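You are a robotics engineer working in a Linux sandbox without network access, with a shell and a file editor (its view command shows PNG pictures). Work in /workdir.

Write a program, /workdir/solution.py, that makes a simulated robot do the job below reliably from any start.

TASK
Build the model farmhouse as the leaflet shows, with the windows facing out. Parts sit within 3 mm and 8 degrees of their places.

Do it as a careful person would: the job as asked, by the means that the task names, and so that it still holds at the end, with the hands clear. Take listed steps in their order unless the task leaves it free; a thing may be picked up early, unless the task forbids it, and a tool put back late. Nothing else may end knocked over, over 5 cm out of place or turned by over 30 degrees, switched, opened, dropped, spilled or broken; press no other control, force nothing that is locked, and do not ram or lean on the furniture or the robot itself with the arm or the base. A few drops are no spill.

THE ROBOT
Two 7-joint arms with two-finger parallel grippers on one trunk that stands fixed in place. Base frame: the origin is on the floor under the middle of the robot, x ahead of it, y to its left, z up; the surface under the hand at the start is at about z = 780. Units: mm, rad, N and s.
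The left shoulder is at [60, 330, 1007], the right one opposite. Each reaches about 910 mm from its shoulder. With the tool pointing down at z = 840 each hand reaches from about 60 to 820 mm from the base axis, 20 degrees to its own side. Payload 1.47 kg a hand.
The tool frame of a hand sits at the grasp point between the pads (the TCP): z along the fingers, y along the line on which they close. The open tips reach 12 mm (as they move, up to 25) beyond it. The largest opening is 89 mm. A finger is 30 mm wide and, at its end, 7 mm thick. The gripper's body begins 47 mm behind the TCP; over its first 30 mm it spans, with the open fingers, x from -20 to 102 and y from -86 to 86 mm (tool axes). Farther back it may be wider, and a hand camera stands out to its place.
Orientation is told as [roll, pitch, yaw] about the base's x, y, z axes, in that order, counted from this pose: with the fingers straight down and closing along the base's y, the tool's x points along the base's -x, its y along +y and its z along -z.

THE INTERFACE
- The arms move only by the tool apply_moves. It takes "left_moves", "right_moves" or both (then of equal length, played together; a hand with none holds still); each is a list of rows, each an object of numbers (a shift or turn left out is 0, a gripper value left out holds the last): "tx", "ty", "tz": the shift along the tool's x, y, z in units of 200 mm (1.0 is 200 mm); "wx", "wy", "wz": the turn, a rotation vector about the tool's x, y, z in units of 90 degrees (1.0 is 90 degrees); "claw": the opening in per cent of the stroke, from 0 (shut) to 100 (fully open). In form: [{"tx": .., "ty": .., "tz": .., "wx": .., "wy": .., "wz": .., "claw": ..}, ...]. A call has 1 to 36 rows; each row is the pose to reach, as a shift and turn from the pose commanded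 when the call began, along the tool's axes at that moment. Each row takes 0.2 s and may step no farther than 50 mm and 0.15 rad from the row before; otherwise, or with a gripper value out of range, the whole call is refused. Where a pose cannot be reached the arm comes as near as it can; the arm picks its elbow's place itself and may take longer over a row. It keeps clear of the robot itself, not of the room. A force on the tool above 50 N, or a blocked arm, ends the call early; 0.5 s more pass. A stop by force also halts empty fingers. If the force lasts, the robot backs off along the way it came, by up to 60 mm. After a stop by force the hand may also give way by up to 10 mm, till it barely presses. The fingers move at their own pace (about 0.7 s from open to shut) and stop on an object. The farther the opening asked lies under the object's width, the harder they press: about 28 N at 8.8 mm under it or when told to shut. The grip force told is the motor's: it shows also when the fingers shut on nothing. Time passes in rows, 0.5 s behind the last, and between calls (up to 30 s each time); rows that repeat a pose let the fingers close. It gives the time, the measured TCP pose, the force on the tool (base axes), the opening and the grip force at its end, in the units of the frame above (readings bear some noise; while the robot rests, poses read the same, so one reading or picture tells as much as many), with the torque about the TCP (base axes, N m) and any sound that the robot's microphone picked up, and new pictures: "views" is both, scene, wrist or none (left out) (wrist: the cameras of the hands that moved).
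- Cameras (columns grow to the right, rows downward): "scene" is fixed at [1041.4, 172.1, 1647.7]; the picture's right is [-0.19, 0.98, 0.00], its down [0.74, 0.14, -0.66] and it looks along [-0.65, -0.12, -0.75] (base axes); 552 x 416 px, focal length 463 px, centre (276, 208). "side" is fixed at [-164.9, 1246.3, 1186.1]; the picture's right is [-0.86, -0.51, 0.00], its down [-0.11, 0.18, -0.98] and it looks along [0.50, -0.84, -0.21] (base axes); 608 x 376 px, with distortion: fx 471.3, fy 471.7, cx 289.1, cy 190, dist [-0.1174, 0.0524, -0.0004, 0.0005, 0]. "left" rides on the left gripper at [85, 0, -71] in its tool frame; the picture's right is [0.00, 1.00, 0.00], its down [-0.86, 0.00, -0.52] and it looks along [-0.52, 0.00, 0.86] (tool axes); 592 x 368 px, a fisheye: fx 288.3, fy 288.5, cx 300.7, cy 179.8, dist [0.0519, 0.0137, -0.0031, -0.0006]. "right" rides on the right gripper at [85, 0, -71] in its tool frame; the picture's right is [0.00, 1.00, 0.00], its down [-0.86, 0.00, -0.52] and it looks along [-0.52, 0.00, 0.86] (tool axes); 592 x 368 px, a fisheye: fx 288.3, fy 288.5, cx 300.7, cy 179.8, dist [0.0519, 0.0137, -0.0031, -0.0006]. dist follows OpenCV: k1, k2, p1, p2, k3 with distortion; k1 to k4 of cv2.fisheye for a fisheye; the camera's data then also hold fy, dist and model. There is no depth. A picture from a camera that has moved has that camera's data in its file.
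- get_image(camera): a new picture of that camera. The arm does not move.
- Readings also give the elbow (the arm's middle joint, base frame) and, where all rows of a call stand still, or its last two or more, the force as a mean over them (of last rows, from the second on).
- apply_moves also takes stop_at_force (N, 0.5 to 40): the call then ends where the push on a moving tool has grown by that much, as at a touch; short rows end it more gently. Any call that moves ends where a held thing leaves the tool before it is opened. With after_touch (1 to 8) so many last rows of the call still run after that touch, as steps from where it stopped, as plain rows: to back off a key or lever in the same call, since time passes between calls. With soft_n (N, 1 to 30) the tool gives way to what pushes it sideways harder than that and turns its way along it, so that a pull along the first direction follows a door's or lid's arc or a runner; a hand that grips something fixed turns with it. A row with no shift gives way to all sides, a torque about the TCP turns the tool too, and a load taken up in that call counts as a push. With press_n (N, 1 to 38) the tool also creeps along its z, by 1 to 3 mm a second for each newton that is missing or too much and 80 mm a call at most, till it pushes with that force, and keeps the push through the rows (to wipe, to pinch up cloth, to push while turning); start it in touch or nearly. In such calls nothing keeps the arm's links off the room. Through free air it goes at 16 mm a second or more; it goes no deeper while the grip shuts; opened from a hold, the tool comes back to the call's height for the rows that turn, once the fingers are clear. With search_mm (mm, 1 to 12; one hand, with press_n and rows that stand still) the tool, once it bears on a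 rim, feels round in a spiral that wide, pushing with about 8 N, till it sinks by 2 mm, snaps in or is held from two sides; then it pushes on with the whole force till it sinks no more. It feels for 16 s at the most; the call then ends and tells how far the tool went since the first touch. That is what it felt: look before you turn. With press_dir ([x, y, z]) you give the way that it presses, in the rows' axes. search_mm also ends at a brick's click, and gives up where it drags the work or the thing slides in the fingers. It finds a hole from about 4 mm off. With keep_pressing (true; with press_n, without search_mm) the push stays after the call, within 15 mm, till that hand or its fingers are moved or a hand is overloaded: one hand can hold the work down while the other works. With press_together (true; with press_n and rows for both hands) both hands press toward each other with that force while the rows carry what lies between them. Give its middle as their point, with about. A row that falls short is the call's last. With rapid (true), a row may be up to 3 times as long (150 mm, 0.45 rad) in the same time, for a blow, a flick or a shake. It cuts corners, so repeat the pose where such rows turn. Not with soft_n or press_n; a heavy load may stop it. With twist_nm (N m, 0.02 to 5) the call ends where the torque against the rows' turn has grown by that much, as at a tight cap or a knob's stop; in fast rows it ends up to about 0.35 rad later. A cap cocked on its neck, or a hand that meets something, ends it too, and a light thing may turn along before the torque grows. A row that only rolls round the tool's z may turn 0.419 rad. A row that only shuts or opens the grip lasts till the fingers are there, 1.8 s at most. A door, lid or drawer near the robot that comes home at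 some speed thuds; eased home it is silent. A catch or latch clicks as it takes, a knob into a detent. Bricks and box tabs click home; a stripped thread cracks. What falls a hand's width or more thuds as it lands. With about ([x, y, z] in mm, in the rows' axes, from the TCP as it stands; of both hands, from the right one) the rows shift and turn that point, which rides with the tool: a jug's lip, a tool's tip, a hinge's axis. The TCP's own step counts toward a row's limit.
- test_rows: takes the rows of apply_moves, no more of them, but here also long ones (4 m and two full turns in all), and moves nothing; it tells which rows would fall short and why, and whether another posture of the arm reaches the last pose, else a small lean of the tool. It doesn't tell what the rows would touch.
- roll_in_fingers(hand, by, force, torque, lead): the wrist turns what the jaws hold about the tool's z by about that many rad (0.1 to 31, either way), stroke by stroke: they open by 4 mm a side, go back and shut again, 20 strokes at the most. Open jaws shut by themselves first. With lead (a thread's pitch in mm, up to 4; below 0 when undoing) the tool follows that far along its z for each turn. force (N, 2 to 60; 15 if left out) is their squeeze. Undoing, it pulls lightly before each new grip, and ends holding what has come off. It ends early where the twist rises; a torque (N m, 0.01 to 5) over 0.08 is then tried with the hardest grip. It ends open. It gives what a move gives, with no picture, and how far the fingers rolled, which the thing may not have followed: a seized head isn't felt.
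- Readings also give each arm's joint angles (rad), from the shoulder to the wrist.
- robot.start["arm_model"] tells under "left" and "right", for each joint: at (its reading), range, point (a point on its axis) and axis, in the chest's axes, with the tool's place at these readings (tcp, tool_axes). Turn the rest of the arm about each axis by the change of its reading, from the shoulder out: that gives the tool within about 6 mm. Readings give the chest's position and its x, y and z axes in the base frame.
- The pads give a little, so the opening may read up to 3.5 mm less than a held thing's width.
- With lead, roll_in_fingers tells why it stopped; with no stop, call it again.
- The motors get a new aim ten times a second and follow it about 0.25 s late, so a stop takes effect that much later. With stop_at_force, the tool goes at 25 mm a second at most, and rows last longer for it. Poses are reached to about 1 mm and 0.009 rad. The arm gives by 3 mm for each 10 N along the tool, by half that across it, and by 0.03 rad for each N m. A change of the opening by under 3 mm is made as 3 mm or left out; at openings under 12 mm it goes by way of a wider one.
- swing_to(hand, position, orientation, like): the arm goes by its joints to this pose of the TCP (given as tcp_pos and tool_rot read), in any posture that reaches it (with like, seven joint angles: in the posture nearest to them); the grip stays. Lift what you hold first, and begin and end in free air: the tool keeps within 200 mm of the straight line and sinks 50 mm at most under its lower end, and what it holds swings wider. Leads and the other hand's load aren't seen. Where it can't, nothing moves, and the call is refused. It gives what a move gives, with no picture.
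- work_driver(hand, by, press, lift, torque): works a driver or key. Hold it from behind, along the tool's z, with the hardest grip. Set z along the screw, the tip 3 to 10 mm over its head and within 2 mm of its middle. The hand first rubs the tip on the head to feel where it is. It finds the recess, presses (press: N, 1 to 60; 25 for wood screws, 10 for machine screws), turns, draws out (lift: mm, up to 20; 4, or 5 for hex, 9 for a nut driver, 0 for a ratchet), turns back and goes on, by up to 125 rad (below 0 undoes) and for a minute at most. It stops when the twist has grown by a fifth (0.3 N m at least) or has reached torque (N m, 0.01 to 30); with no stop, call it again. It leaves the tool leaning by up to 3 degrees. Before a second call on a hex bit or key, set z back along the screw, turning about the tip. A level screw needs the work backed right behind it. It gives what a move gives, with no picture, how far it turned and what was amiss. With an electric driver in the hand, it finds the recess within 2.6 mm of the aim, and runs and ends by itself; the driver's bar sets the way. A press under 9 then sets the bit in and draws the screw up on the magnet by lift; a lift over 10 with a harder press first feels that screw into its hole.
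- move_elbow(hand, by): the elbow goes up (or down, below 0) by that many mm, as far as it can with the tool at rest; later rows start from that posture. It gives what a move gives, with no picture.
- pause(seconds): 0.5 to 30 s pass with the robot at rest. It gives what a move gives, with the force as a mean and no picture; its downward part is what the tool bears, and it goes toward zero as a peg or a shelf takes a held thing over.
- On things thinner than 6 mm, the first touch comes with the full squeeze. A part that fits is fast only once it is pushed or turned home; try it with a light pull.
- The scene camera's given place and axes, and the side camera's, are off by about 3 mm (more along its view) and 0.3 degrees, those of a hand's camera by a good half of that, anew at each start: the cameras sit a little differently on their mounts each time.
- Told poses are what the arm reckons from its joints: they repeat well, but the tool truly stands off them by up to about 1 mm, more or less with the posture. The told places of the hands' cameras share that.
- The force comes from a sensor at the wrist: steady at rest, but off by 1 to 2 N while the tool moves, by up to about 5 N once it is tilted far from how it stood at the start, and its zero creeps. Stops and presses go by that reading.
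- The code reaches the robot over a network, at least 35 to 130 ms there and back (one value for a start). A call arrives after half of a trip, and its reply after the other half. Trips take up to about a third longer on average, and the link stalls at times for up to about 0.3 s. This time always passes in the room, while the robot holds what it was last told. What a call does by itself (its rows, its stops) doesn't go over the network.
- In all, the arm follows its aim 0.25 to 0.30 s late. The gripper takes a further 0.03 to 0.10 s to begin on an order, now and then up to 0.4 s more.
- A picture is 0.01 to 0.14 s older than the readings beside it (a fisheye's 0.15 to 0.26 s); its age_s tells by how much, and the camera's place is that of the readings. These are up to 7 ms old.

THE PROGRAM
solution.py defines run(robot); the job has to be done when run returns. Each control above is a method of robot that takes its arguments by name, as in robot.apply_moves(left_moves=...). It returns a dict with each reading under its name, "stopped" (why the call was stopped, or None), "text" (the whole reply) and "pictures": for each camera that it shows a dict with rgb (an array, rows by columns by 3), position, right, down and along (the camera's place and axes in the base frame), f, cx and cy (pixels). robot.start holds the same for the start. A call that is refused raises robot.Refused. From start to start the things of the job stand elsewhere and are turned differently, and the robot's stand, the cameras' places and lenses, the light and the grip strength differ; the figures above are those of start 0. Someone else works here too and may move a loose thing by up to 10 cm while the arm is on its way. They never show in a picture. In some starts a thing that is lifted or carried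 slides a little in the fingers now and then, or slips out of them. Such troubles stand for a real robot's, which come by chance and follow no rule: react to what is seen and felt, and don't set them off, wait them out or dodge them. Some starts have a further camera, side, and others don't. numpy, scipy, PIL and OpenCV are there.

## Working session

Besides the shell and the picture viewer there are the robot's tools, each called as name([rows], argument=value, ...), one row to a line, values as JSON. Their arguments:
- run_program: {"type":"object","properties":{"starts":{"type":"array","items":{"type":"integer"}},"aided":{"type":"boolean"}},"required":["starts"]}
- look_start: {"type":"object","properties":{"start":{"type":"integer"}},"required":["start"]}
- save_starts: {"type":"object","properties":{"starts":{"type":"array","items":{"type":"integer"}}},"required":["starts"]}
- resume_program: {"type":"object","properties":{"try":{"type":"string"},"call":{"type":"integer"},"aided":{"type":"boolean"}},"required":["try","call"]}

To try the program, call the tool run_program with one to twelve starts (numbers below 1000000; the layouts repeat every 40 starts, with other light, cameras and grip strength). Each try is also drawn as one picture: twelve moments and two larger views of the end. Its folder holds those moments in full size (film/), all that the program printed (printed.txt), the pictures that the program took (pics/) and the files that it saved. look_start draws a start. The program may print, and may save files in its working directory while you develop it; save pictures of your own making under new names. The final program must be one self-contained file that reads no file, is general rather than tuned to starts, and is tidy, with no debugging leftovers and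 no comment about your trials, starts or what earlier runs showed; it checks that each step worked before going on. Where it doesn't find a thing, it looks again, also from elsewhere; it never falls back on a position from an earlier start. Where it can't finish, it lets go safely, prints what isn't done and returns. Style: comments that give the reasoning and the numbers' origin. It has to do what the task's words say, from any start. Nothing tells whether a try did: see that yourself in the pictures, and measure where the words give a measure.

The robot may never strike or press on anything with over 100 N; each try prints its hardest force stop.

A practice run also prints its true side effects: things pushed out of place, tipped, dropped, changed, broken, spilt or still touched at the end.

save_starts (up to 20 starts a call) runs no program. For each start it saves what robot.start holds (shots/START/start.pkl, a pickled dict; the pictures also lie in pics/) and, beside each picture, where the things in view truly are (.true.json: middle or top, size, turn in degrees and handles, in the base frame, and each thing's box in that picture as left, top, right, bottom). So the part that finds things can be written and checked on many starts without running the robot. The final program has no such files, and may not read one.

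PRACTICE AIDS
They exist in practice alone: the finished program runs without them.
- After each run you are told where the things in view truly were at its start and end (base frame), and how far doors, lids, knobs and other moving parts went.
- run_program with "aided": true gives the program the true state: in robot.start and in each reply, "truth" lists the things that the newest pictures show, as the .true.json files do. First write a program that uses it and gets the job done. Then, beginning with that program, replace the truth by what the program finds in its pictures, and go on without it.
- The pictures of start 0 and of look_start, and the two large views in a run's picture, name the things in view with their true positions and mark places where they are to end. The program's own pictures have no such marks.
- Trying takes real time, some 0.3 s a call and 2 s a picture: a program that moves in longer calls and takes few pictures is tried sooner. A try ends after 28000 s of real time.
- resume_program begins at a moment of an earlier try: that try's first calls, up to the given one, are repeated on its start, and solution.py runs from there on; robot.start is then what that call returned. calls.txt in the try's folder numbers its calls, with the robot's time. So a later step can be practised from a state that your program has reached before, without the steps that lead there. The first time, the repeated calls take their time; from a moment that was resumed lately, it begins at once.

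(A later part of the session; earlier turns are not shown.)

```bash
cd /workdir && cat src/d_arm.py src/e_scene.py
```

```text
# ----------------------------------------------------------------------------------------------
# The arms.
# ----------------------------------------------------------------------------------------------
# The force reading is off by up to 2 N while the tool moves; twice that is surely a touch.
TOUCH = 4


class Trouble(Exception):
    """A step did not go as it should."""


def between(A, B, share, extra_turns=0):
    """The poses at these shares of the way: the tool's z swings over directly while the tool
    rolls about it, the short way round unless extra turns are asked for."""
    axis = np.cross(A[:3, 2], B[:3, 2])
    swing = np.degrees(np.arctan2(np.linalg.norm(axis), A[:3, 2] @ B[:3, 2]))
    roll = heading((inv(turn(unit(axis), swing) @ A) @ B)[:3, 0]) + 360 * extra_turns
    poses = np.array([turn(unit(axis), s * swing) @ A @ turn(Z, s * roll) for s in share])
    poses[:, :3, 3] = A[:3, 3] + np.outer(share, B[:3, 3] - A[:3, 3])
    return poses, swing, roll


def line(A, B, step=45, extra_turns=0):
    """Poses from A to B, at most step mm and 8 degrees apart (a row may take 50 mm and 8.6)."""
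    _, swing, roll = between(A, B, [1], extra_turns)
    count = int(max(apart(A, B)[0] / step, np.hypot(swing, roll) / 8)) + 1
    return between(A, B, np.arange(1, count + 1) / count, extra_turns)[0]


class Arm:
    # From robot.start['arm_model']: shoulder to elbow to wrist, and from there aside and along to the TCP.
    UPPER, FORE, ASIDE, ALONG = 297.7, 351.2, 76, 247

    def __init__(self, robot, name):
        self.robot, self.name, self.side = robot, name, 1 if name == 'left' else -1
        self.shoulder = np.array([60, 330 * self.side, 1007.0])
        self.other = self.load = self.grip = self.width = None
        self.cast, self.refused = np.zeros(3), []
        self.mount = calibrate(robot.start['pictures'][name], robot.start[f'{name}_finger_gap'])
        self.read(robot.start)

    def read(self, reply):
        self.pose = shift(*reply[f'{self.name}_tcp_pos'])
        self.pose[:3, :3] = Rotation.from_euler('xyz', reply[f'{self.name}_tool_rot']).as_matrix() @ DOWN[:3, :3]
        self.gap = reply[f'{self.name}_finger_gap']
        self.swivel, self.roll = np.degrees(reply[f'{self.name}_joint angles'])[[0, 6]]
        self.force = np.array(reply[f'{self.name}_wrist_force'])
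        if self.load:
            self.load.pose = self.pose @ self.grip
        picture = (reply.get('pictures') or {}).get(self.name)
        blockers = [(hand_in_view(round(self.gap)), self.pose)]
        self.view = picture and View(picture, self.pose @ CAMERA @ self.mount, blockers, self.cast)

    def posture(self, poses):
        """An estimate for each tool pose, with the elbow up and a little outward: the reach to
        spare, the wrist's bend, the last joint's angle, and the places of wrist and elbow."""
        x, z = poses[..., :3, 0], poses[..., :3, 2]
        flange = poses[..., :3, 3] - self.ALONG * z
        forearm, lean = flange - self.shoulder, np.array([0, 0.3 * self.side, 1])
        for _ in range(4):
            outward = unit(forearm - dot(forearm, z)[..., None] * z)
            wrist = flange - self.ASIDE * outward
            span, way = np.linalg.norm(wrist - self.shoulder, axis=-1, keepdims=True), unit(wrist - self.shoulder)
            up = unit(lean - dot(lean, way)[..., None] * way)
            along = (span ** 2 + self.UPPER ** 2 - self.FORE ** 2) / (2 * span)
            elbow = self.shoulder + along * way + np.sqrt(np.maximum(self.UPPER ** 2 - along ** 2, 0)) * up
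            # The elbow is cranked: the forearm's axis runs 12.7 degrees below the line to the wrist.
            forearm = unit(wrist - elbow)
            forearm += np.tan(np.radians(12.7)) * np.cross(np.cross(up, way), forearm)
        bend = angle_of(dot(unit(forearm), z))
        roll = -self.side * np.degrees(np.arctan2(dot(np.cross(outward, x), z), dot(outward, x)))
        return self.UPPER + self.FORE - span[..., 0], bend, roll, wrist, elbow

    def strain(self, poses):
        """0 for an easy pose, 1 or more for one that is out of reach or too near a limit: the arm
        stretched or folded, the wrist straight, or the last joint near its end at 175 degrees."""
        spare, bend, roll, _, _ = self.posture(poses)
        return np.max([1 - (spare - 6) / 50, (spare - 340) / 60, 1 - (bend - 12) / 25, (np.abs(roll) - 135) / 30,
                       np.zeros_like(spare)], axis=0)

    def rows(self, poses, gap=None):
        rows, last = [], np.zeros(3)
        for T in inv(self.pose) @ np.asarray(poses):
            w = rotvec(T)
            last = min(w, w - 2 * np.pi * unit(w), key=lambda v: np.linalg.norm(v - last))
            rows.append(dict(zip(('tx', 'ty', 'tz', 'wx', 'wy', 'wz'), map(float, [*T[:3, 3] / 200, *last / (np.pi / 2)]))))
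            if gap is not None:
                rows[-1]['claw'] = float(np.clip(100 * gap / FULL_GAP, 0, 100))
        return {f'{self.name}_moves': rows}

    def can_follow(self, poses):
        """The robot's own word on it: it also knows its joints' ranges, its trunk and the other arm."""
        picked = np.unique(np.linspace(0, len(poses) - 1, 36).round().astype(int))
        try:
            return 'every row is in reach' in self.robot.test_rows(**self.rows(np.asarray(poses)[picked]))['text']
        except self.robot.Refused:
            return False

    def follow(self, poses, gap=None, look=False, **options):
        """Goes through the poses, one row each. Tells why it stopped, or None."""
        # A picture is up to 0.26 s old and the arm 0.3 s late: three rows at rest let it settle.
        poses = [*poses, *list(poses[-1:]) * 3 * look]
        for first in range(0, len(poses), 36):
            distance, angle = apart(self.pose, poses[first])
            if distance > 49.5 or angle > 8.55:
                return 'it fell short'
            views = 'wrist' if look and first + 36 >= len(poses) else 'none'
            reply = self.robot.apply_moves(**self.rows(poses[first:first + 36], gap), views=views, **options)
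            self.read(reply)
            if reply['stopped']:
                return reply['stopped']
        return None

    def swing(self, goal):
        """Goes by the joints to the goal, which is to be near the parking spot, with the elbow up and outward."""
        like = np.radians([0, -42, -54, 115, -32, 93, self.posture(goal)[2]])
        angles = Rotation.from_matrix((goal @ DOWN)[:3, :3]).as_euler('xyz')
        with contextlib.suppress(self.robot.Refused):
            self.read(self.robot.swing_to(hand=self.name, position=goal[:3, 3].tolist(), orientation=angles.tolist(), like=like.tolist()))

    def holds(self):
        """Empty fingers close to 6 mm under the load's width."""
        return self.gap > self.width - 3

    def set_gap(self, gap):
        # A part that skids between the closing fingers counts as having left them, which ends the call.
        if self.follow([self.pose] * 2, gap):
            self.follow([self.pose] * 2, gap)

    def look(self):
        self.follow([self.pose], look=True)
        return self.view


# ----------------------------------------------------------------------------------------------
# What stands where, and how to get about without touching it.
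# ----------------------------------------------------------------------------------------------
class Part:
    """unseen holds the turns that bring to -y those sides of a long beam that may yet have windows.
    A part is trusted once a search has found it where one poor picture failed to show it."""

    def __init__(self, kind, pose):
        self.kind, self.pose, self.unseen, self.trusted = kind, pose, spins(2) if kind is LONG else [], False

    @property
    def middle(self):
        return apply(self.pose, self.kind.shape.middle)


def find_board(views):
    """The place and heading at which a rectangle of the mat's size covers the most green."""
    cell, best = 4, (-np.inf, None)
    points = grid(np.arange(0, 1200, cell), np.arange(-1000, 1000, cell), MAT_Z)[:, :, 0]
    green = np.zeros(points.shape[:2], np.float32)
    for view in views:
        r, g, b = np.moveaxis(sample(view.smooth, view.project(points)), -1, 0)
        seen = view.sees(points.reshape(-1, 3)).reshape(green.shape)
        green += seen * np.where((g > 1.1 * r) & (g > b), 1, -0.5)
    for yaw in range(-20, 21):
        inside = apply(turn(Z, -yaw), grid(np.arange(-75, 76), np.arange(-130, 131), 0)[:, :, 0] * cell)
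        mat = np.clip((MAT.high[:2] - np.abs(inside[..., :2])) / cell + 0.5, 0, 1).prod(-1)
        cover = cv2.filter2D(green, -1, (mat / mat.sum()).astype(np.float32), borderType=cv2.BORDER_CONSTANT)
        if cover.max() > best[0]:
            best = cover.max(), shift(*points.reshape(-1, 3)[cover.argmax()]) @ turn(Z, yaw)
    return fit([(MAT, UPRIGHT)], best[1], views, [], [5, 5, 0.1, 0.1, 0.1, 1], (5, 4, 3, 2)) if best[0] > 0.15 else None


def mat_tone(view, board):
    """The mat's tone as this camera shows it, against which all paints are judged."""
    points = apply(board, MAT.face)
    points = points[view.sees(points) & (unit(view.eye - points)[:, 2] > 0.5)]
    tones = sample(view.tones, view.project(points)[:, None])[:, 0]
    return np.median(tones[tones[:, 1] <= np.median(tones[:, 1])], axis=0) if len(points) > 50 else np.zeros(3)


def surface(shape, T):
    return apply(T, np.vstack([shape.edge, shape.face[::2]]))


def clearances(solid, T, points, limit=30):
    """How far each piece of the solid, put at T, is from the nearest of the points."""
    local = apply(inv(T), points)
    near = local[((local > solid.low - limit) & (local < solid.high + limit)).all(1)]
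    return solid.gaps(near).min(0, initial=limit)


class Scene:
    def __init__(self, board):
        self.board, self.parts, self.lost = board, [], []
        # The tool poses of the grasps that were made since a part was last set in.
        self.tried = []
        self.leaflet = board @ LEAFLET_PLACE

    def lose(self, part):
        """The part's pose now only tells where to look for it."""
        if part in self.parts:
            self.parts.remove(part)
            self.lost.append(part)

    def regain(self, part):
        if part in self.lost:
            self.lost.remove(part)
            self.parts.append(part)

    def solids(self, *without):
        return [(LEAFLET, self.leaflet), *((p.kind.shape, p.pose) for p in self.parts if p not in without)]

    def obstacles(self, *without):
        """Points on everything but the flat ground, 5 mm apart or less on the parts. A lost part
        may stand anywhere within 100 mm of its last place, so it gets a lid that wide."""
        lids = [grid(*[np.arange(-1, 1.01, 0.07) * (100 + p.kind.shape.radius)] * 2, MAT_Z + p.kind.shape.high[2]).reshape(-1, 3)
                + p.middle * [1, 1, 0] for p in self.lost]
        return np.vstack([apply(self.board, BOARD.edge), *lids, *(surface(*item) for item in self.solids(*without))])

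    def ground(self, points):
        on_board = (np.abs(apply(inv(self.board), points)[..., :2]) <= BOARD.high[:2]).all(-1)
        return np.where(on_board, MAT_Z, TABLE_Z)

    def trespass(self, poses):
        """How deep the hand reaches, at each pose, into the space where unknown things may stand. The kit's
        own place is taken to end 70 mm beyond the board, and a jar or mug to be 150 mm high at most."""
        local = inv(self.board) @ poses
        x, y, z = np.moveaxis(local[..., :3, :3] @ hand(40).corners.T + local[..., :3, 3:], -2, 0)
        beyond = np.maximum(x - BOARD.high[0], np.abs(y) - BOARD.high[1])
        return np.minimum(beyond - 70, BOARD.low[2] + 150 - z).max(-1).clip(0)

    def room(self, arm, T, gap, points):
        """The least distance of the hand at T, its forearm and its load from anything."""
        moving = [(hand(round(gap)), T)] + ([(arm.load.kind.shape, T @ arm.grip)] if arm.load else [])
        _, _, _, wrist, elbow = arm.posture(T)
        tall = points[points[:, 2] > min(wrist[2], elbow[2]) - 90]
        share = np.clip((tall - wrist) @ (elbow - wrist) / arm.FORE ** 2, 0, 1)
        forearm = np.linalg.norm(tall - wrist - share[:, None] * (elbow - wrist), axis=1).min(initial=200) - 60
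        return min(forearm, *(min(clearances(solid, at, points).min(), apply(at, solid.corners)[:, 2].min() - MAT_Z)
                              for solid, at in moving))

    def route(self, arm, goal, gap):
        """The lowest of a few ways to the goal that stays within reach and clear of everything."""
        start, gap = arm.pose, max(gap, arm.gap)
        points = np.vstack([self.obstacles(arm.load), surface(hand_as_part(round(arm.other.gap)).shape, arm.other.pose)])
        ends = [max(self.room(arm, T, gap, points), 0) for T in (start, goal)]

        def clear(poses, margin):
            # A load stays well over the table, where it can be found again if it should slip.
            inward = apply(inv(self.board), np.array([start, goal, *poses])[:, :3, 3])[:, 0]
            if arm.load and inward.min() < min(*inward[:2], BOARD.low[0] + 50) - 1:
                return False
            # The room asked for grows from what there is at the two ends.
            for T in poses[np.argsort(np.arange(len(poses)) % 5, kind='stable')]:
                need = min(margin, *(0.8 * room + 0.2 * sum(apart(T, end)) - 2 for room, end in zip(ends, (start, goal))))
                if self.room(arm, T, gap, points) < need:
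                    return False
            return True

        ways = sorted(itertools.product((None, 0, 30, 70, 120, 180), (0, 80, 180)), key=lambda way: (-20 if way[0] is None else way[0]) + way[1])
        # The arm cuts corners by about half a row, so a narrow way has to be taken in short rows.
        for (margin, step), (lift, back) in itertools.product(((25, 45), (12, 15)), ways):
            vias = [start.copy(), goal.copy()]
            for via in vias:
                via[2, 3] = via[2, 3] if lift is None else max(start[2, 3], goal[2, 3]) + lift
                via[:2, 3] += back * unit(arm.shoulder[:2] + [150, 0] - via[:2, 3])
            # The last joint cannot turn round and round: take the way that does not pass its end.
            for extra in (0, -1, 1):
                middle = line(*vias, step, extra)
                if np.abs(np.diff([arm.roll, *arm.posture(middle)[2]])).max() < 120:
                    break
            legs = [line(start, vias[0], step), middle, line(vias[1], goal, step)]
            poses = np.concatenate([leg for leg, begin in zip(legs, (start, *vias)) if sum(apart(begin, leg[-1])) > 0.5] or legs[2:])
            spare, bend = arm.posture(poses)[:2]
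            in_reach = spare.min() > min(5, spare[0] - 1) and spare.max() < max(420, spare[0] + 1) and bend.min() > min(8, bend[0] - 1)
            if in_reach and not self.trespass(np.array([vias[0], *middle])).any() and clear(poses, margin) and arm.can_follow(poses):
                return poses
        return None

    def travel(self, arm, goal, gap=None, look=False):
        """Takes the hand to the goal. False if there is no way there. Where unknown things may stand, it comes down by feel."""
        poses = self.route(arm, goal, arm.gap if gap is None else gap)
        if poses is None:
            return False
        free = len(poses) - int(np.cumprod(self.trespass(poses)[::-1] > 0).sum())
        stopped = arm.follow(poses[:free], gap, look and free == len(poses))
        if stopped:
            raise Trouble(f'the {arm.name} arm was stopped on its way ({stopped})')
        if arm.follow(poses[free:], gap, look, stop_at_force=TOUCH):
            arm.refused.append(goal)
            raise Trouble(f'the {arm.name} hand met something beside the board')
        return True

    def park(self, arm):
        """Takes the empty hand high up and far out, clear of the other arm even when that reaches across. An arm's
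        posture drifts with its moves, till the first joint is at its end; here there is room to set it right."""
        spot = shift(150, 700 * arm.side, 1100)
        poses = spot @ np.array(spins(12)) @ DOWN
        poses = poses[np.argsort(3 * arm.strain(poses) + np.abs(arm.posture(poses)[2] - arm.roll) / 180)]
        if apart(arm.pose, spot)[0] > 30 and not any(self.travel(arm, T) for T in poses[:4]):
            # A swing sinks by 50 mm at most, so from this height it passes over the leaflet.
            arm.follow(line(arm.pose, shift(z=1150 - arm.pose[2, 3]) @ arm.pose, 25))
            if arm.pose[2, 3] > 1130:
                arm.swing(shift(z=50) @ poses[0])
                self.travel(arm, poses[0])
        if apart(arm.pose, spot)[0] > 30:
            raise Trouble(f'the {arm.name} arm cannot get out of the way')
        if abs(arm.swivel) > 35:
            arm.swing(arm.pose)

    def make_ready(self, arm):
        """Gets the other arm out of the way, and sets this one's posture right if it has drifted far."""
        self.park(arm.other)
        if abs(arm.swivel) > 90 and not arm.load:
            self.park(arm)

    def look(self, arm, eye, targets):
        """A picture from the eye's place, with the hand turned to show most of the targets; or None."""
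        poses = np.array([turn(Z, yaw) @ turn(Y, pitch) @ DOWN for yaw in range(0, 360, 30) for pitch in (-13, 0, 13, 26)])
        cameras = poses @ CAMERA
        poses[:, :3, 3] = eye - cameras[:, :3, 3]
        # The picture spans 56 degrees to either side and 36 up and down; the fingers fill its lower part.
        aside, below = np.degrees(np.arcsin(unit(targets - eye) @ cameras[:, :3, :2])).transpose(2, 0, 1)
        hidden = np.array([hand_in_view(round(arm.gap)).hides(CAMERA[:3, 3], apply(inv(T), targets)) for T in poses])
        shown = ((~hidden & (np.abs(aside) < 50) & (below > -30) & (below < 20)) * (1 - (aside / 110) ** 2)).mean(1)
        strain, roll, points = arm.strain(poses), arm.posture(poses)[2], self.obstacles()
        costs = np.abs(roll - arm.roll) / 90 + 2 * strain + self.trespass(poses) / 15 - 10 * shown
        ranked = [k for k in np.argsort(costs) if strain[k] < 1 and shown[k] > 0.3]
        roomy = (poses[k] for k in ranked if self.room(arm, poses[k], arm.gap, points) > 20)
        return arm.view if any(self.travel(arm, T, look=True) for T in itertools.islice(roomy, 3)) else None
```

```bash
cd /workdir && cat src/f_find.py
```

```text
# ----------------------------------------------------------------------------------------------
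# Finding parts in the pictures.
# ----------------------------------------------------------------------------------------------
SEEN, FOUND, SURE = 0.22, 0.3, 0.45


def likeness(tones, paint, level=1.0):
    """0 to 1. Upright faces (level 0) are darker, and light and shade leave brightness a weak clue."""
    bright, warm, yellow = PAINTS[paint]
    misfit = (((tones[..., 0] - bright + 0.75 * (1 - level)) / 0.5) ** 2 + ((tones[..., 2] - yellow) / 0.12) ** 2
              + ((tones[..., 1] - warm) / (0.3 if paint == 'red' else 0.1)) ** 2)
    return np.exp(-misfit / 2)


def facing_tones(shape, T, view, others, chosen):
    """The tones at those of the chosen face samples that the picture shows, and which they are."""
    points, normals = apply(T, shape.face + 0.3 * shape.face_normal), shape.face_normal @ T[:3, :3].T
    shown = chosen & (dot(unit(view.eye - points), normals) > 0.3)
    shown[shown] = view.sees(points[shown], [(shape, T), *others])
    return (sample(view.tones, view.project(points[shown])[:, None])[:, 0] if shown.any() else np.zeros((0, 3))), shown


def agreement(shape, T, views, others):
    """How well the pictures bear out the shape at T, from 0 to 1. It takes the paint, and edges both
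    along and across it, so that the table's rim is no beam. What is hardly seen scores low."""
    sparse = np.isin(shape.face_paint, list(PAINTS)) & (np.arange(len(shape.face)) % 4 == 0)
    found, asked, paints = np.zeros(3), np.zeros(3), [np.zeros(min(sparse.sum() // 40, 8) + 2)]
    # Upright edges are short and faint, and those at the foot are lost in shadow.
    height = shape.edge @ T[2, :3]
    worth = np.where(np.abs(shape.edge_way @ T[2, :3]) > 0.8, 0.02, np.where(height < height.min() + 2, 0.3, 1))
    for view in views:
        visible = visible_edges(shape, T, view, others)
        if len(visible[0]):
            _, _, offset, weight, wanted = match_edges(shape, T, view, visible, 2)
            direction = np.abs(shape.edge_way[visible[0]]).argmax(1)
            found += np.bincount(direction, worth[visible[0]] * np.minimum(weight / 0.7, wanted) * np.exp(-(offset / 1.4) ** 2), 3)
            asked += np.bincount(direction, worth[visible[0]] * wanted, 3)
        tones, shown = facing_tones(shape, T, view, others, sparse)
        level = np.maximum(shape.face_normal[shown] @ T[2, :3], 0)
        for paint in set(shape.face_paint[shown]):
            own = shape.face_paint[shown] == paint
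            paints.append(likeness(tones[own], paint, level[own]))
    edges = np.exp(np.average(np.log((found + 0.3) / (asked + 1.5)), weights=np.sqrt(asked) + 1e-6))
    return edges * np.sqrt(np.concatenate(paints).mean())


def views_of(shape, T, views, most=5):
    """The pictures that show the shape at T nearest and most fully."""
    points = apply(T, shape.face[::len(shape.face) // 16])
    worth = {view: view.sees(points).mean() / np.linalg.norm(view.eye - points.mean(0)) for view in views}
    return sorted(filter(worth.get, views), key=worth.get, reverse=True)[:most]


def near(point, solids, reach=110):
    return [(solid, T) for solid, T in solids if np.linalg.norm(apply(T, solid.middle) - point) < solid.radius + reach]


def overlap(shape, T, solids):
    """The share of the shape that would lie inside other things."""
    inner = apply(T, (shape.face - 1.7 * shape.face_normal)[::5])
    inside = np.zeros(len(inner), bool)
    for solid, at in near(inner.mean(0), solids, shape.radius):
        inside |= solid.gaps(apply(inv(at), inner)).min(1) < 0
    return inside.mean()


class Layers:
    """The pictures thrown onto level planes and averaged there. An edge or a paint that is really
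    at a plane's height falls on the same cell from all pictures; all else is smeared. A picture
    has no say on the cells that its own hand or one of the blockers (solid, pose) hides."""
    CELL, STEP, WAYS, RIM = 2.0, 4.5, 8, 64

    def __init__(self, views, low, high, blockers):
        self.views, self.blockers, self.low = views, blockers, np.asarray(low[:2]) - self.RIM * self.CELL
        self.shape = tuple((((np.asarray(high[:2]) - low[:2]) / self.CELL + 2 * self.RIM) // 8 * 8 + 8).astype(int))
        self.layers, self.open = {}, []
        for view in views:
            rays = grid(*[np.linspace(-2, 2, 201)] * 2, 1).reshape(-1, 3)
            points = apply(view.pose, 400 * unit(rays))
            hidden = view.project(points[~view.sees(points, border=-1000)])
            mask = np.full(view.size[::-1], 1, np.float32)
            for u, v in hidden[((hidden > -8) & (hidden < view.size + 8)).all(1)].round().astype(int):
                cv2.circle(mask, (u, v), 8, 0, -1)
            self.open.append(cv2.copyMakeBorder(mask[4:-4, 4:-4], 4, 4, 4, 4, cv2.BORDER_CONSTANT, value=0))

    def layer(self, k):
        """For the k-th plane above the table: the edges' strength in each direction, and each paint."""
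        if k not in self.layers:
            total = np.zeros((self.WAYS + len(PAINTS), *self.shape), np.float32)
            count = np.full(self.shape, 0.15, np.float32)
            for view, unhidden in zip(self.views, self.open):
                # Only the cells within 300 mm of the camera are sharp enough. Their pixels vary smoothly.
                first = np.clip((view.eye[:2] - 300 - self.low) / self.CELL // 8 * 8, 0, self.shape).astype(int)
                last = np.minimum(first + 304, self.shape)
                if (last <= first).any():
                    continue
                coarse = grid(*(low + self.CELL * (np.arange(a, b, 4) + 1.5) for low, a, b in zip(self.low, first, last)),
                              TABLE_Z + k * self.STEP)[:, :, 0]
                known = np.dstack([view.project(coarse), np.clip(3 * unit(view.eye - coarse)[..., 2] - 1.6, 0, 1)])
                for solid, T in self.blockers:
                    hidden = solid.hides(apply(inv(T), view.eye), apply(inv(T), coarse.reshape(-1, 3) + 3 * Z))
                    known[hidden.reshape(coarse.shape[:2]), 2] = 0
                fine = cv2.resize(known.astype(np.float32), None, fx=4, fy=4, interpolation=cv2.INTER_LINEAR)
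                tones, weight = sample(view.tones, fine[..., :2]), sample(unhidden, fine[..., :2]) * fine[..., 2]
                slopes = [cv2.Scharr(tones * np.float32([1, 1.5, 1.5]), cv2.CV_32F, n, 1 - n, scale=1 / 32) for n in (0, 1)]
                xx, xy, yy = (cv2.transform(slopes[i] * slopes[j], np.ones((1, 3))) for i, j in ((0, 0), (0, 1), (1, 1)))
                size = np.sqrt(np.hypot(xx - yy, 2 * xy))
                strength, cos, sin = weight * size / (size + 0.08), (xx - yy) / (size ** 2 + 1e-9), 2 * xy / (size ** 2 + 1e-9)
                window = np.s_[first[0]:last[0], first[1]:last[1]]
                for n, angle in enumerate(np.arange(self.WAYS) * 2 * np.pi / self.WAYS):
                    total[n][window] += strength * np.maximum(3 * (cos * float(np.cos(angle)) + sin * float(np.sin(angle))) - 2, 0)
                planes = np.moveaxis(np.ascontiguousarray(np.moveaxis(tones, -1, 0)), 0, -1)
                for n, paint in enumerate(PAINTS, self.WAYS):
                    total[n][window] += weight * likeness(planes, paint, 0.8)
                count[window] += weight
            self.layers[k] = (255 * total / count).astype(np.int16)
        return self.layers[k]

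    def cells(self):
        """The points that are searched."""
        return grid(*(low + self.CELL * np.arange(self.RIM, n - self.RIM) for low, n in zip(self.low, self.shape)), 0)[:, :, 0]

    def mean(self, points, channels, height):
        total = np.zeros(np.subtract(self.shape, 2 * self.RIM), np.int16)
        cells = np.round(points[:, :2] / self.CELL).astype(int) + self.RIM
        for (i, j), k, channel in zip(cells, np.round((points[:, 2] + height - TABLE_Z) / self.STEP).astype(int), channels):
            total += self.layer(k)[channel, i:i + total.shape[0], j:j + total.shape[1]]
        return total.astype(np.float32) / (255 * max(len(points), 1))

    def search(self, kind, rests, supports):
        """Poses at which the kind's edges and paints, as seen from above, turn up; the best first.
        supports maps the heights on which it might lie to the cells where it might."""
        shape, cells, found = kind.sought, self.cells(), []
        for rest in rests:
            rest = lying(shape, rest)
            edges, ways, faces, paints = template(shape, rest)
            lengthwise = np.abs(ways % 180 - 90) < 45
            period = min([360, *(abs(heading(same[:3, 0])) for same in (rest @ twin @ inv(rest) for twin in kind.twins[1:])
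                                 if same[2, 2] > 0.99)])
            yaws = np.linspace(0, period, int(np.ceil(period * shape.radius / 270)), endpoint=False)
            for height, allowed in supports.items():
                # Higher than the house's floor there is nothing to lean on steeply.
                if height > MAT_Z + 52 and kind.rest_angle(rest) > 20:
                    continue
                best, best_yaw = np.zeros(allowed.shape, np.float32), np.zeros(allowed.shape)
                for yaw in yaws:
                    way = np.round((ways + yaw) / 180 * self.WAYS).astype(int) % self.WAYS
                    score = self.mean(apply(turn(Z, yaw), faces), self.WAYS + paints, height)
                    for group in (lengthwise, ~lengthwise):
                        score *= self.mean(apply(turn(Z, yaw), edges[group]), way[group], height)
                    best_yaw[score > best] = yaw
                    np.maximum(best, score, out=best)
                best *= allowed
                peaks = np.argwhere((best == cv2.dilate(best, np.ones((7, 7)))) & (best > 0.015))
                found += [(best[i, j], shift(*cells[i, j, :2], height) @ turn(Z, best_yaw[i, j]) @ rest) for i, j in peaks]
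        return sorted(found, key=lambda item: -item[0])


def lying(shape, rest):
    """The pose in which the shape, turned by rest, lies on the origin."""
    middle = apply(rest, shape.middle)
    return shift(-middle[0], -middle[1], -apply(rest, shape.corners)[:, 2].min()) @ rest


def template(shape, T):
    """A few dozen points of edges (with the heading across each) and of faces (with their paints)
    that show from above when the shape is at T."""
    def spread(keep, most):
        return np.flatnonzero(keep)[np.linspace(0, keep.sum() - 1, min(most, keep.sum())).astype(int)]

    above, up = apply(inv(T), [0, 0, 5000]), T[2, :3]
    rise = shape.edge_normals @ up
    edges = spread(((rise > 0.3).any(1) & shape.edge_sharp | (rise > 0.05).any(1) & (rise < 0.05).any(1)) & (np.abs(shape.edge_way @ up) < 0.8)
                   & ~shape.hides(above, shape.edge + 0.5 * shape.edge_out), 56)
    faces = spread((shape.face_normal @ up > 0.3) & np.isin(shape.face_paint, list(PAINTS))
                   & ~shape.hides(above, shape.face + 0.5 * shape.face_normal), 24)
    return (apply(T, shape.edge[edges]), heading(shape.edge_way[edges] @ T[:3, :3].T) + 90,
            apply(T, shape.face[faces]), np.array([list(PAINTS).index(paint) for paint in shape.face_paint[faces]]))


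def refine(kind, T, views, solids, spread=(4, 4, 3, 8, 8, 8), reaches=(6, 4, 3, 2, 2)):
    """The part fitted to the pictures from T on, and how well it then agrees with them."""
    views, others = views_of(kind.shape, T, views), near(apply(T, kind.shape.middle), solids)
    T = fit([(kind.shape, UPRIGHT)], T, views, others, np.array(spread), reaches)
    return agreement(kind.shape, T, views, others), T


def detect(scene, layers, kind, wanted, last_places, fallen, on_rim):
    """The poses of up to so many parts of this kind. One that has fallen may lie or lean on other things.
    With on_rim it looks for those that have tipped over the board's rim, which tilts a beam by 8 degrees."""
    views, solids, tried = layers.views, scene.solids(), []
    # A part that was left in the house may seem to reach a little into it.
    fitted = [item for item in (refine(kind, T, views, solids) for T in last_places) if overlap(kind.shape, item[1], solids) < 0.4]
    rests = propped(kind, [8]) if on_rim else [*kind.rests, *propped(kind, [14, 28, 42] * fallen)]
    for _, T in layers.search(kind, rests, supports(scene, layers.cells(), kind, fallen)):
        # Pine on the pine table shows so faintly that it may come after dozens of places on the board's rim.
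        least = SURE if len(tried) < 12 + 5 * wanted + 30 * fallen else FOUND
        if len(tried) >= 3 + 2 * wanted + 10 * fallen and len(best_apart(kind, fitted, least)) >= wanted or len(tried) >= 70:
            break
        # A beam of the house casts a ghost into many planes; no one place is to use up all the tries.
        nearby = [U for U in tried if np.linalg.norm(T[:3, 3] - U[:3, 3]) < 30]
        repeated = any((np.array(apart(kind.twin_near(T, U), U)) < ((6, 12) if fallen else (12, 20))).all() for U in nearby)
        if not repeated and len(nearby) < 8 and overlap(kind.shape, T, solids) < 0.1:
            tried.append(T)
            score, T = refine(kind, T, views, solids)
            # A part that has slid off the rim leans, which the level template does not.
            if 0.25 * SURE < score < SURE:
                score, T = max((score, T), *(refine(kind, U, views, solids) for U in leanings(kind, tried[-1])), key=first)
            if overlap(kind.shape, T, solids) < 0.1:
                fitted.append((score, T))
    return [right_way_up(kind, T, views, solids, fallen) for T in best_apart(kind, fitted, FOUND)[:wanted]]


def propped(kind, angles):
    """The ways in which a part may lie with one end raised on something. Short parts do not stay so."""
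    ways = []
    for rest in kind.rests:
        size = np.ptp(apply(rest, kind.shape.corners), axis=0)
        for axis, length in ((Y, size[0]), (X, size[1])):
            for angle in np.outer(angles, BOTH).ravel() if length > 60 else ():
                T = turn(axis, angle) @ rest
                if all(((T @ kind.twins)[:, 2, :3] @ U[2, :3]).max() < 0.999 for U in ways):
                    ways.append(T)
    return ways


def right_way_up(kind, T, views, solids, fallen):
    """Of the ways in which the part fills the same space as at T, the one that suits the pictures best."""
    middle, size, tried = shift(*kind.shape.middle), kind.shape.high - kind.shape.low, []
    for R in sorted(Rotation.create_group('O').as_matrix(), key=lambda R: -np.trace(R)):
        U = T @ middle @ np.block([[R, np.zeros((3, 1))], [np.zeros(3), 1]]) @ inv(middle)
        lies = kind.rest_angle(U) < kind.rest_angle(T) + 10
        if lies and np.abs(np.abs(R) @ size - size).max() < 3.5 and all(kind.misfit(U, other)[1] > 45 for other in tried):
            tried.append(U)
    fitted = [refine(kind, U, views, solids, (3, 3, 3, 5, 5, 5)) for U in tried]
    if fallen and kind in MARKS:
        fitted = [(score * 2 ** shows_mark(kind, U, views, solids), U) for score, U in fitted]
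    # Parts are laid out upright, so another way up has to score clearly better.
    _, T = max(fitted, key=lambda item: item[0] * (1 if kind.is_upright(item[1]) else 0.8))
    return kind.settled(T)


def shows_mark(kind, T, views, solids):
    """Up to 1 if the pictures show the part's coloured mark where T has it, down to -1 if they do not.
    From over 300 mm a mark blurs into the body, so such pictures have no say."""
    (mark, body, own), others = MARKS[kind], [(kind.shape, T), *near(T[:3, 3], solids)]
    reds = [facing_tones(mark, T, view, others, True)[0][:, 1] for view in views if np.linalg.norm(view.eye - T[:3, 3]) < 300]
    votes = [np.clip(2 * (np.median(red) - body) / (own - body) - 1, -1, 1) for red in reds if len(red) > 0.2 * len(mark.face)]
    return sum(votes) / max(len(votes), 1)


def has_windows(T, views, others):
    """Whether the -y side of the long beam at T has windows; None if no picture shows that side.
    Their red over green lies about 0.35 under that of the larch beside them."""
    shape, differences = WINDOW.shape, []
    side = (shape.face_normal[:, 1] < -0.9) & (np.abs(shape.face[:, 2]) < 5)
    panes, wood = side & (shape.face_paint == 'window'), side & (np.abs(np.abs(shape.face[:, 0]) - 19) > 8)
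    for view in views_of(shape, T, views, 8):
        on_panes, on_wood = (facing_tones(shape, T, view, others, chosen)[0] for chosen in (panes, wood))
        if len(on_panes) > 0.4 * panes.sum() and len(on_wood) > 20 and np.linalg.norm(view.eye - T[:3, 3]) < 380:
            differences.append(np.median(on_wood[:, 1]) - np.median(on_panes[:, 1]))
    return np.median(differences) > 0.16 if differences else None


def first(items):
    return items[0]


def leanings(kind, T):
    middle, along = apply(T, kind.shape.middle), T[:3, np.argmax(kind.shape.high - kind.shape.low)]
    return [about(middle, turn(axis, s * angle)) @ T for axis, angle in ((along, 25), (np.cross(along, Z), 8)) for s in BOTH]


def best_apart(kind, fitted, least):
    """The fitted poses that score enough, the best first, without those that lie in a better one."""
    kept = []
    for score, T in sorted(fitted, key=lambda item: -item[0]):
        if score > least and overlap(kind.shape, T, [(kind.shape, U) for U in kept]) < 0.1:
            kept.append(T)
    return kept


def supports(scene, cells, kind, fallen):
    """For each height at which a part's lowest point might be, the cells at which its middle might."""
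    on_board = (scene.ground(cells) == MAT_Z).astype(np.uint8)
    # The table ends 25 mm before the board, and nothing lies behind the leaflet.
    x, y = np.moveaxis(apply(inv(scene.board), cells)[..., :2], -1, 0)
    free = (x > BOARD.low[0] - 25) & ~((x > LEAFLET_PLACE[0, 3]) & (np.abs(y - LEAFLET_PLACE[1, 3]) < LEAFLET.high[1]))
    # A fallen beam may lean on the house with its foot on the table, and so have its middle well over the board.
    low = free & (cv2.erode(on_board, np.ones((41, 41) if fallen else (5, 5))) == 0)
    high = free & (cv2.dilate(on_board, np.ones((21, 21))) > 0)
    found = {TABLE_Z: low, (TABLE_Z + MAT_Z) / 2: low & high, MAT_Z: high}
    if fallen:
        points = np.vstack([np.zeros((0, 3)), *(surface(part.kind.shape, part.pose) for part in scene.parts)])
        index = np.round((points[:, :2] - cells[0, 0, :2]) / Layers.CELL).astype(int)
        inside, tops = ((index >= 0) & (index < free.shape)).all(1), np.zeros(free.shape)
        np.maximum.at(tops, tuple(index[inside].T), points[inside, 2])
        tops = ndimage.maximum_filter(tops, 15)
        found.update({height: free & (tops > height - 3) for height in np.arange(MAT_Z + Layers.STEP, tops.max() + 3, Layers.STEP)})
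    return found
```

```bash
cd /workdir && cat src/g_plan.py
```

```text
# ----------------------------------------------------------------------------------------------
# Choosing a grasp that suits both where a part lies and where it is to go.
# ----------------------------------------------------------------------------------------------
HOVER = 50
# The pads have to reach this far over a part: its height and the arm's are each known to 1 mm, and its edges are bevelled.
LEAST_DEPTH = 3.5
# By how much the fingers open beyond the part, the room that they then need, and what that tightness costs.
OPENINGS = ((8, 1.8, 0.0), (5.5, 1.3, 0.7), (3.5, 0.8, 2.0))
# The angles by which the fingers may take a part askew.
ASKEW = (0, -10, 10)
Plan = collections.namedtuple('Plan', 'cost arm part tool lean width gap goal')


@functools.cache
def grasps(kind):
    """Tool poses in the part's axes, their widths, how deep the pads reach over the part, and
    their flaws: a small contact, or one far from the middle."""
    found = []
    for spin, width, patch in kind.pinches:
        solid = [kind.shape.gaps(apply(spin, patch + s * (width / 2 - 1.5) * Y)).min(1) < 0.3 for s in BOTH]
        patch, own = patch[solid[0] & solid[1]], []
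        middle, asides = patch.mean(0), np.unique(np.round(patch[:, 0].max() * np.array([-0.6, -0.25, 0, 0.25, 0.6]) / 4) * 4)
        for angle, aside in itertools.product(range(0, 360, 15), asides):
            T = shift(*middle + aside * X) @ turn(Y, angle) @ DOWN
            x, _, z = apply(inv(T), patch).T
            depths = np.where(np.abs(x) < 13.5, z, np.inf)
            # The pads are 29 mm wide and end 1.1 mm short of the tips.
            for front in np.arange(depths.min() + LEAST_DEPTH, min(depths.min() + 28, z[np.abs(x) < 13.5].max() + 1.5), 1.5):
                touched = patch[depths <= front]
                own.append((spin @ T @ shift(z=front + 1.1 - tip_of(width)), front - depths.min(), len(touched),
                            abs(touched[:, 0].mean() - middle[0])))
        most = max(count for _, _, count, _ in own)
        found += [(T @ turn(Z, flip), width, depth, 0.5 * (most / count - 1) + lever / 25)
                  for T, depth, count, lever in own if count > 0.12 * most for flip in (0, 180)]
    return tuple(map(np.array, zip(*found)))


def raised(T, height):
    """Tool poses backed off, as nearly straight up as the plane of the fingers allows."""
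    closing, out = T[..., :3, 1], T.copy()
    out[..., :3, 3] += height * unit(Z - closing[..., 2:] * closing)
    return out


def stand_off(arm, T):
    """Where the hand waits above T to look; drawn in toward the shoulder if the arm would be stretched."""
    above = raised(T, HOVER)
    above[:2, 3] += max(0, 12 - arm.posture(above)[0]) * unit(arm.shoulder[:2] - above[:2, 3])
    return above


def alike(poses, T, distance, angle):
    turned = angle_of(((poses * T)[..., :3, :3].sum((-2, -1)) - 1) / 2)
    return (np.linalg.norm(poses[..., :3, 3] - T[:3, 3], axis=-1) < distance) & (turned < angle)


def staleness(scene, picks):
    """A grasp that has led nowhere may have had bad luck; one that has done so twice is not tried again."""
    count = sum((alike(picks, T @ spin, 15, 20) for T in scene.tried for spin in spins(2)), np.zeros(len(picks)))
    return np.where(count > 1, np.inf, count)


def awkwardness(scene, arm, poses, widths):
    """What it costs to work at each of the tool poses; infinite where that cannot be done."""
    tilt = angle_of(-poses[..., 2, 2])
    tips = poses[..., :3, 3] + tip_of(widths)[..., None] * poses[..., :3, 2]
    lowest = tips[..., 2] - 12 * np.abs(poses[..., 2, 0]) - (widths / 2 + 7) * np.abs(poses[..., 2, 1])
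    possible = (tilt < 62) & (lowest > scene.ground(tips) + 1.2)
    for T in arm.refused:
        possible &= ~alike(poses, T, 80, 25)
    cost = np.full(tilt.shape, np.inf)
    strain = np.maximum(arm.strain(poses[possible]), arm.strain(raised(poses[possible], HOVER / 2)))
    cost[possible] = np.where(strain < 1, 2.5 * strain + (tilt[possible] / 30) ** 2 + scene.trespass(poses[possible]) / 15, np.inf)
    return cost


def opening(scene, T, width, others, own, leeway=0):
    """The widest opening with which the hand can come down to T and go up again, and its cost.
    others and own are the points of all other things and of the part itself. leeway is added to all clearances."""
    others = others[np.linalg.norm(others - T[:3, 3], axis=1) < 330]

    def clear(gap, height, points, margin):
        solid, at = hand(round(gap)), raised(T, height)
        corners, fingers_end = apply(at, solid.corners), sum(len(piece) for piece, _ in solid.pieces[:6])
        # Things that are not known, such as a pad of paper, may lie about: only the fingers go that low.
        if (corners[:fingers_end, 2] - scene.ground(corners[:fingers_end])).min() + leeway < 1.2 or corners[fingers_end:, 2].min() + leeway < MAT_Z + 14:
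            return False
        room = clearances(solid, at, points, 8) + leeway
        return room[:6].min() > margin and room[6:].min() > 3 * margin

    if clear(width, 0, others, 0.3):
        everything = np.vstack([others, own])
        for slack, margin, cost in OPENINGS:
            if all(clear(width + slack, height, everything, margin) for height in (0, 8, 20, 35)):
                return width + slack, cost
    return None, np.inf


def plan_carry(scene, arm, part, goals, bound=np.inf, askew=0):
    """The easiest way for the arm to take the part to one of the goals (poses of the part), if there
    is one that costs less than bound. The fingers take it askew by that many degrees, which
    reaches farther; the part comes square in them as it is lifted."""
    tools, widths, depths, flaws = grasps(part.kind)
    lean = shift(z=18) @ turn(X, askew) @ shift(z=-18)
    picks = part.pose @ tools @ lean
    cost = flaws + abs(askew) / 4 + awkwardness(scene, arm, picks, widths) + staleness(scene, picks)
    cost[depths - widths / 2 * abs(np.sin(np.radians(askew))) < LEAST_DEPTH - 0.01] = np.inf
    tools, widths, picks, cost = (values[cost < bound] for values in (tools, widths, picks, cost))
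    places = goals[:, None] @ tools
    costs = cost + awkwardness(scene, arm, places, widths) + np.array([part.kind.rest_angle(T) / 15 for T in goals])[:, None]
    goal_index, index = np.nonzero(costs < bound)
    # Less turning of the last joint is quicker and swings the part about less.
    roll, last_roll = arm.posture(picks[index])[2], arm.posture(places[goal_index, index])[2]
    costs = costs[goal_index, index] + np.abs(last_roll - roll) / 400 + np.abs(roll - arm.roll) / 800
    others, shape, best = scene.obstacles(part), part.kind.shape, None
    at_pick = functools.cache(lambda k: opening(scene, picks[k], widths[k], others, surface(shape, part.pose)))
    for n in np.argsort(costs)[:1500]:
        k, goal = index[n], goals[goal_index[n]]
        if costs[n] >= bound:
            break
        gap, tight = at_pick(k)
        if costs[n] + tight < bound:
            total = costs[n] + tight + opening(scene, goal @ tools[k], widths[k], others, surface(shape, goal))[1]
            if total < bound:
                bound, best = total, Plan(total, arm, part, tools[k], lean, widths[k], gap, goal)
    return best


def pickups(scene, arm, part):
    """Plans that only lift the part, the easiest first, each clearly unlike those before."""
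    tools, widths, _, flaws = grasps(part.kind)
    cost = flaws + awkwardness(scene, arm, part.pose @ tools, widths) + staleness(scene, part.pose @ tools)
    others, own, given = scene.obstacles(part), surface(part.kind.shape, part.pose), []
    for k in np.argsort(cost)[:np.isfinite(cost).sum()]:
        if all(apart(tools[k], T)[0] > 10 or apart(tools[k], T)[1] > 20 for T in given):
            gap, tight = opening(scene, part.pose @ tools[k], widths[k], others, own)
            if gap:
                given.append(tools[k])
                yield Plan(cost[k] + tight, arm, part, tools[k], UPRIGHT, widths[k], gap, None)


@contextlib.contextmanager
def offered(scene, part, tool, grip, gap):
    """The scene as it is while a hand at this tool pose holds the part out for the other."""
    holder, before = Part(hand_as_part(round(gap)), tool), part.pose
    scene.parts.append(holder)
    part.pose = tool @ grip
    try:
        yield
    finally:
        scene.parts.remove(holder)
        part.pose = before


def plan_offer(scene, giver, taker, part, goals, bound):
    """A plan to hold the part out so that the other hand can take it on to one of the goals. Each
    hand leans inward by 45 degrees, which gives the quarter turn that no single grasp can make."""
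    best = None
    for plan in itertools.islice(pickups(scene, giver, part), 16):
        for spin in spins(2):
            tool = shift(400, 0, 1000) @ turn(X, -45 * giver.side) @ spin @ DOWN
            cost = plan.cost + 2.5 * giver.strain(tool)
            if cost < bound and giver.strain(tool) < 1 and scene.room(giver, tool, plan.gap, scene.obstacles(part)) > 25:
                with offered(scene, part, tool, inv(plan.tool), plan.width):
                    onward = plan_carry(scene, taker, part, goals, bound - cost)
                if onward:
                    bound = cost + onward.cost
                    best = plan._replace(cost=bound, goal=tool @ inv(plan.tool))
    return best


def plan_drag(scene, arms, part):
    """For a part that lies too close to the board's rim or to other things: an arm, a tool pose that has
    the shut fingers on its top, and the shift that draws it into more room. None if no shift does."""
    shape, others = part.kind.shape, scene.obstacles(part)
    own = surface(shape, part.pose)
    centre, under = own.mean(0), own[:, 2].min() + 2
    top = np.array([*centre[:2], own[np.linalg.norm((own - centre)[:, :2], axis=1) < 14, 2].max()])

    def room(way):
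        on_board = apply(inv(scene.board), own + way)
        if on_board[:, 0].min() < BOARD.low[0] - 15 or scene.ground(centre + way) < scene.ground(centre):
            return -np.inf
        return clearances(shape, shift(*way) @ part.pose, others[others[:, 2] > under]).min()

    now = room(np.zeros(3))
    ways = [way for way in 30 * np.array(spins(16))[:, :3, 0] if all(room(share * way) > min(now, 3) - 0.5 for share in (0.2, 0.5))]
    way = max(ways, key=lambda way: room(way) - way[0] / 10, default=None)
    if way is None or room(way) < now + 5:
        return None
    poses = np.array([shift(*top + 12 * np.sin(np.radians(lean)) * Z) @ spin @ turn(Y, lean) @ DOWN @ shift(z=-tip_of(0))
                      for spin in spins(12) for lean in (0, 20, 40)])
    options = [(cost, arm, T) for arm in arms for T, cost in
               zip(poses, sum(awkwardness(scene, arm, at, np.zeros(len(poses))) for at in (poses, shift(*way) @ poses)) + staleness(scene, poses))]
    for cost, arm, T in sorted(options, key=first):
        if cost < np.inf and all(scene.room(arm, shift(*share * way) @ T, 0, others) > 2 for share in (0, 0.5, 1)):
            return arm, T, way
    return None


def landings(part, T):
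    """All poses from which the part, when let go, comes to lie as at T. The hand has room
    to tilt by about 75 degrees in all, so a small part that is to be turned over is set on an edge and tips the rest
    of the way. It leans 11 degrees less, at least, than would make it tip back."""
    kind, leaning = part.kind, [T]
    corners, weight = apply(T, kind.shape.corners), apply(T, kind.shape.face.mean(0))
    foot = corners[corners[:, 2] < corners[:, 2].min() + 0.5]
    if kind not in LOGS and not kind.same_way_up(T, part.pose):
        for way in [s * axis for axis in T[:3, :3].T if abs(axis[2]) < 0.1 for s in BOTH]:
            edge = foot[(foot @ way).argmax()]
            tipping = np.degrees(np.arctan2((edge - weight) @ way, (weight - edge)[2]))
            leaning += [about(edge, turn(np.cross(Z, way), angle)) @ T for angle in (17, 26, 34, 42) if angle < tipping - 11]
    return np.concatenate([U @ kind.twins for U in leaning])


def free_spots(scene, part, rest, near_to):
    """Places on the mat with room for the part and the fingers, the nearest first. Each is
    a pose and, if that is different, the same turned end for end."""
    cell, size = 3, MAT.high[:2] + 12
    taken = np.ones((2 * size // cell).astype(int) + 1, np.uint8)
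    points = apply(inv(scene.board), scene.obstacles(part))
    taken[tuple(((points[(np.abs(points[:, :2]) < size).all(1) & (points[:, 2] > 1), :2] + size) // cell).astype(int).T)] = 0
    room = cell * cv2.distanceTransform(cv2.erode(taken, np.ones((3, 3))), cv2.DIST_L2, 3)
    spots = []
    for yaw in range(0, 180, 30):
        T = turn(Z, yaw) @ lying(part.kind.shape, rest)
        centres = grid(np.arange(-120, 121, 15), np.arange(-435, 436, 15)).reshape(-1, 1, 2)
        covered = centres + apply(T, part.kind.shape.edge[::9])[:, :2]
        inside = (np.abs(covered) < MAT.high[:2] - 6).all((1, 2))
        least = room[tuple(((covered[inside] + size) // cell).astype(int).T)].min(0)
        spots += [(clearance, scene.board @ shift(*centre[0], 0.4) @ T) for centre, clearance in zip(centres[inside], least) if clearance > 10]
    spots.sort(key=lambda spot: np.linalg.norm(spot[1][:2, 3] - near_to[:2]) - 8 * min(spot[0], 28))
    kept = []
    for _, T in spots:
        if all(apart(T, U)[0] > 70 or apart(T, U)[1] > 45 for U in kept):
            kept.append(T)
            turned = about(apply(T, part.kind.shape.middle), turn(Z, 180)) @ T
            yield [T, turned] if part.kind.misfit(turned, T)[1] > 45 else [T]
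```

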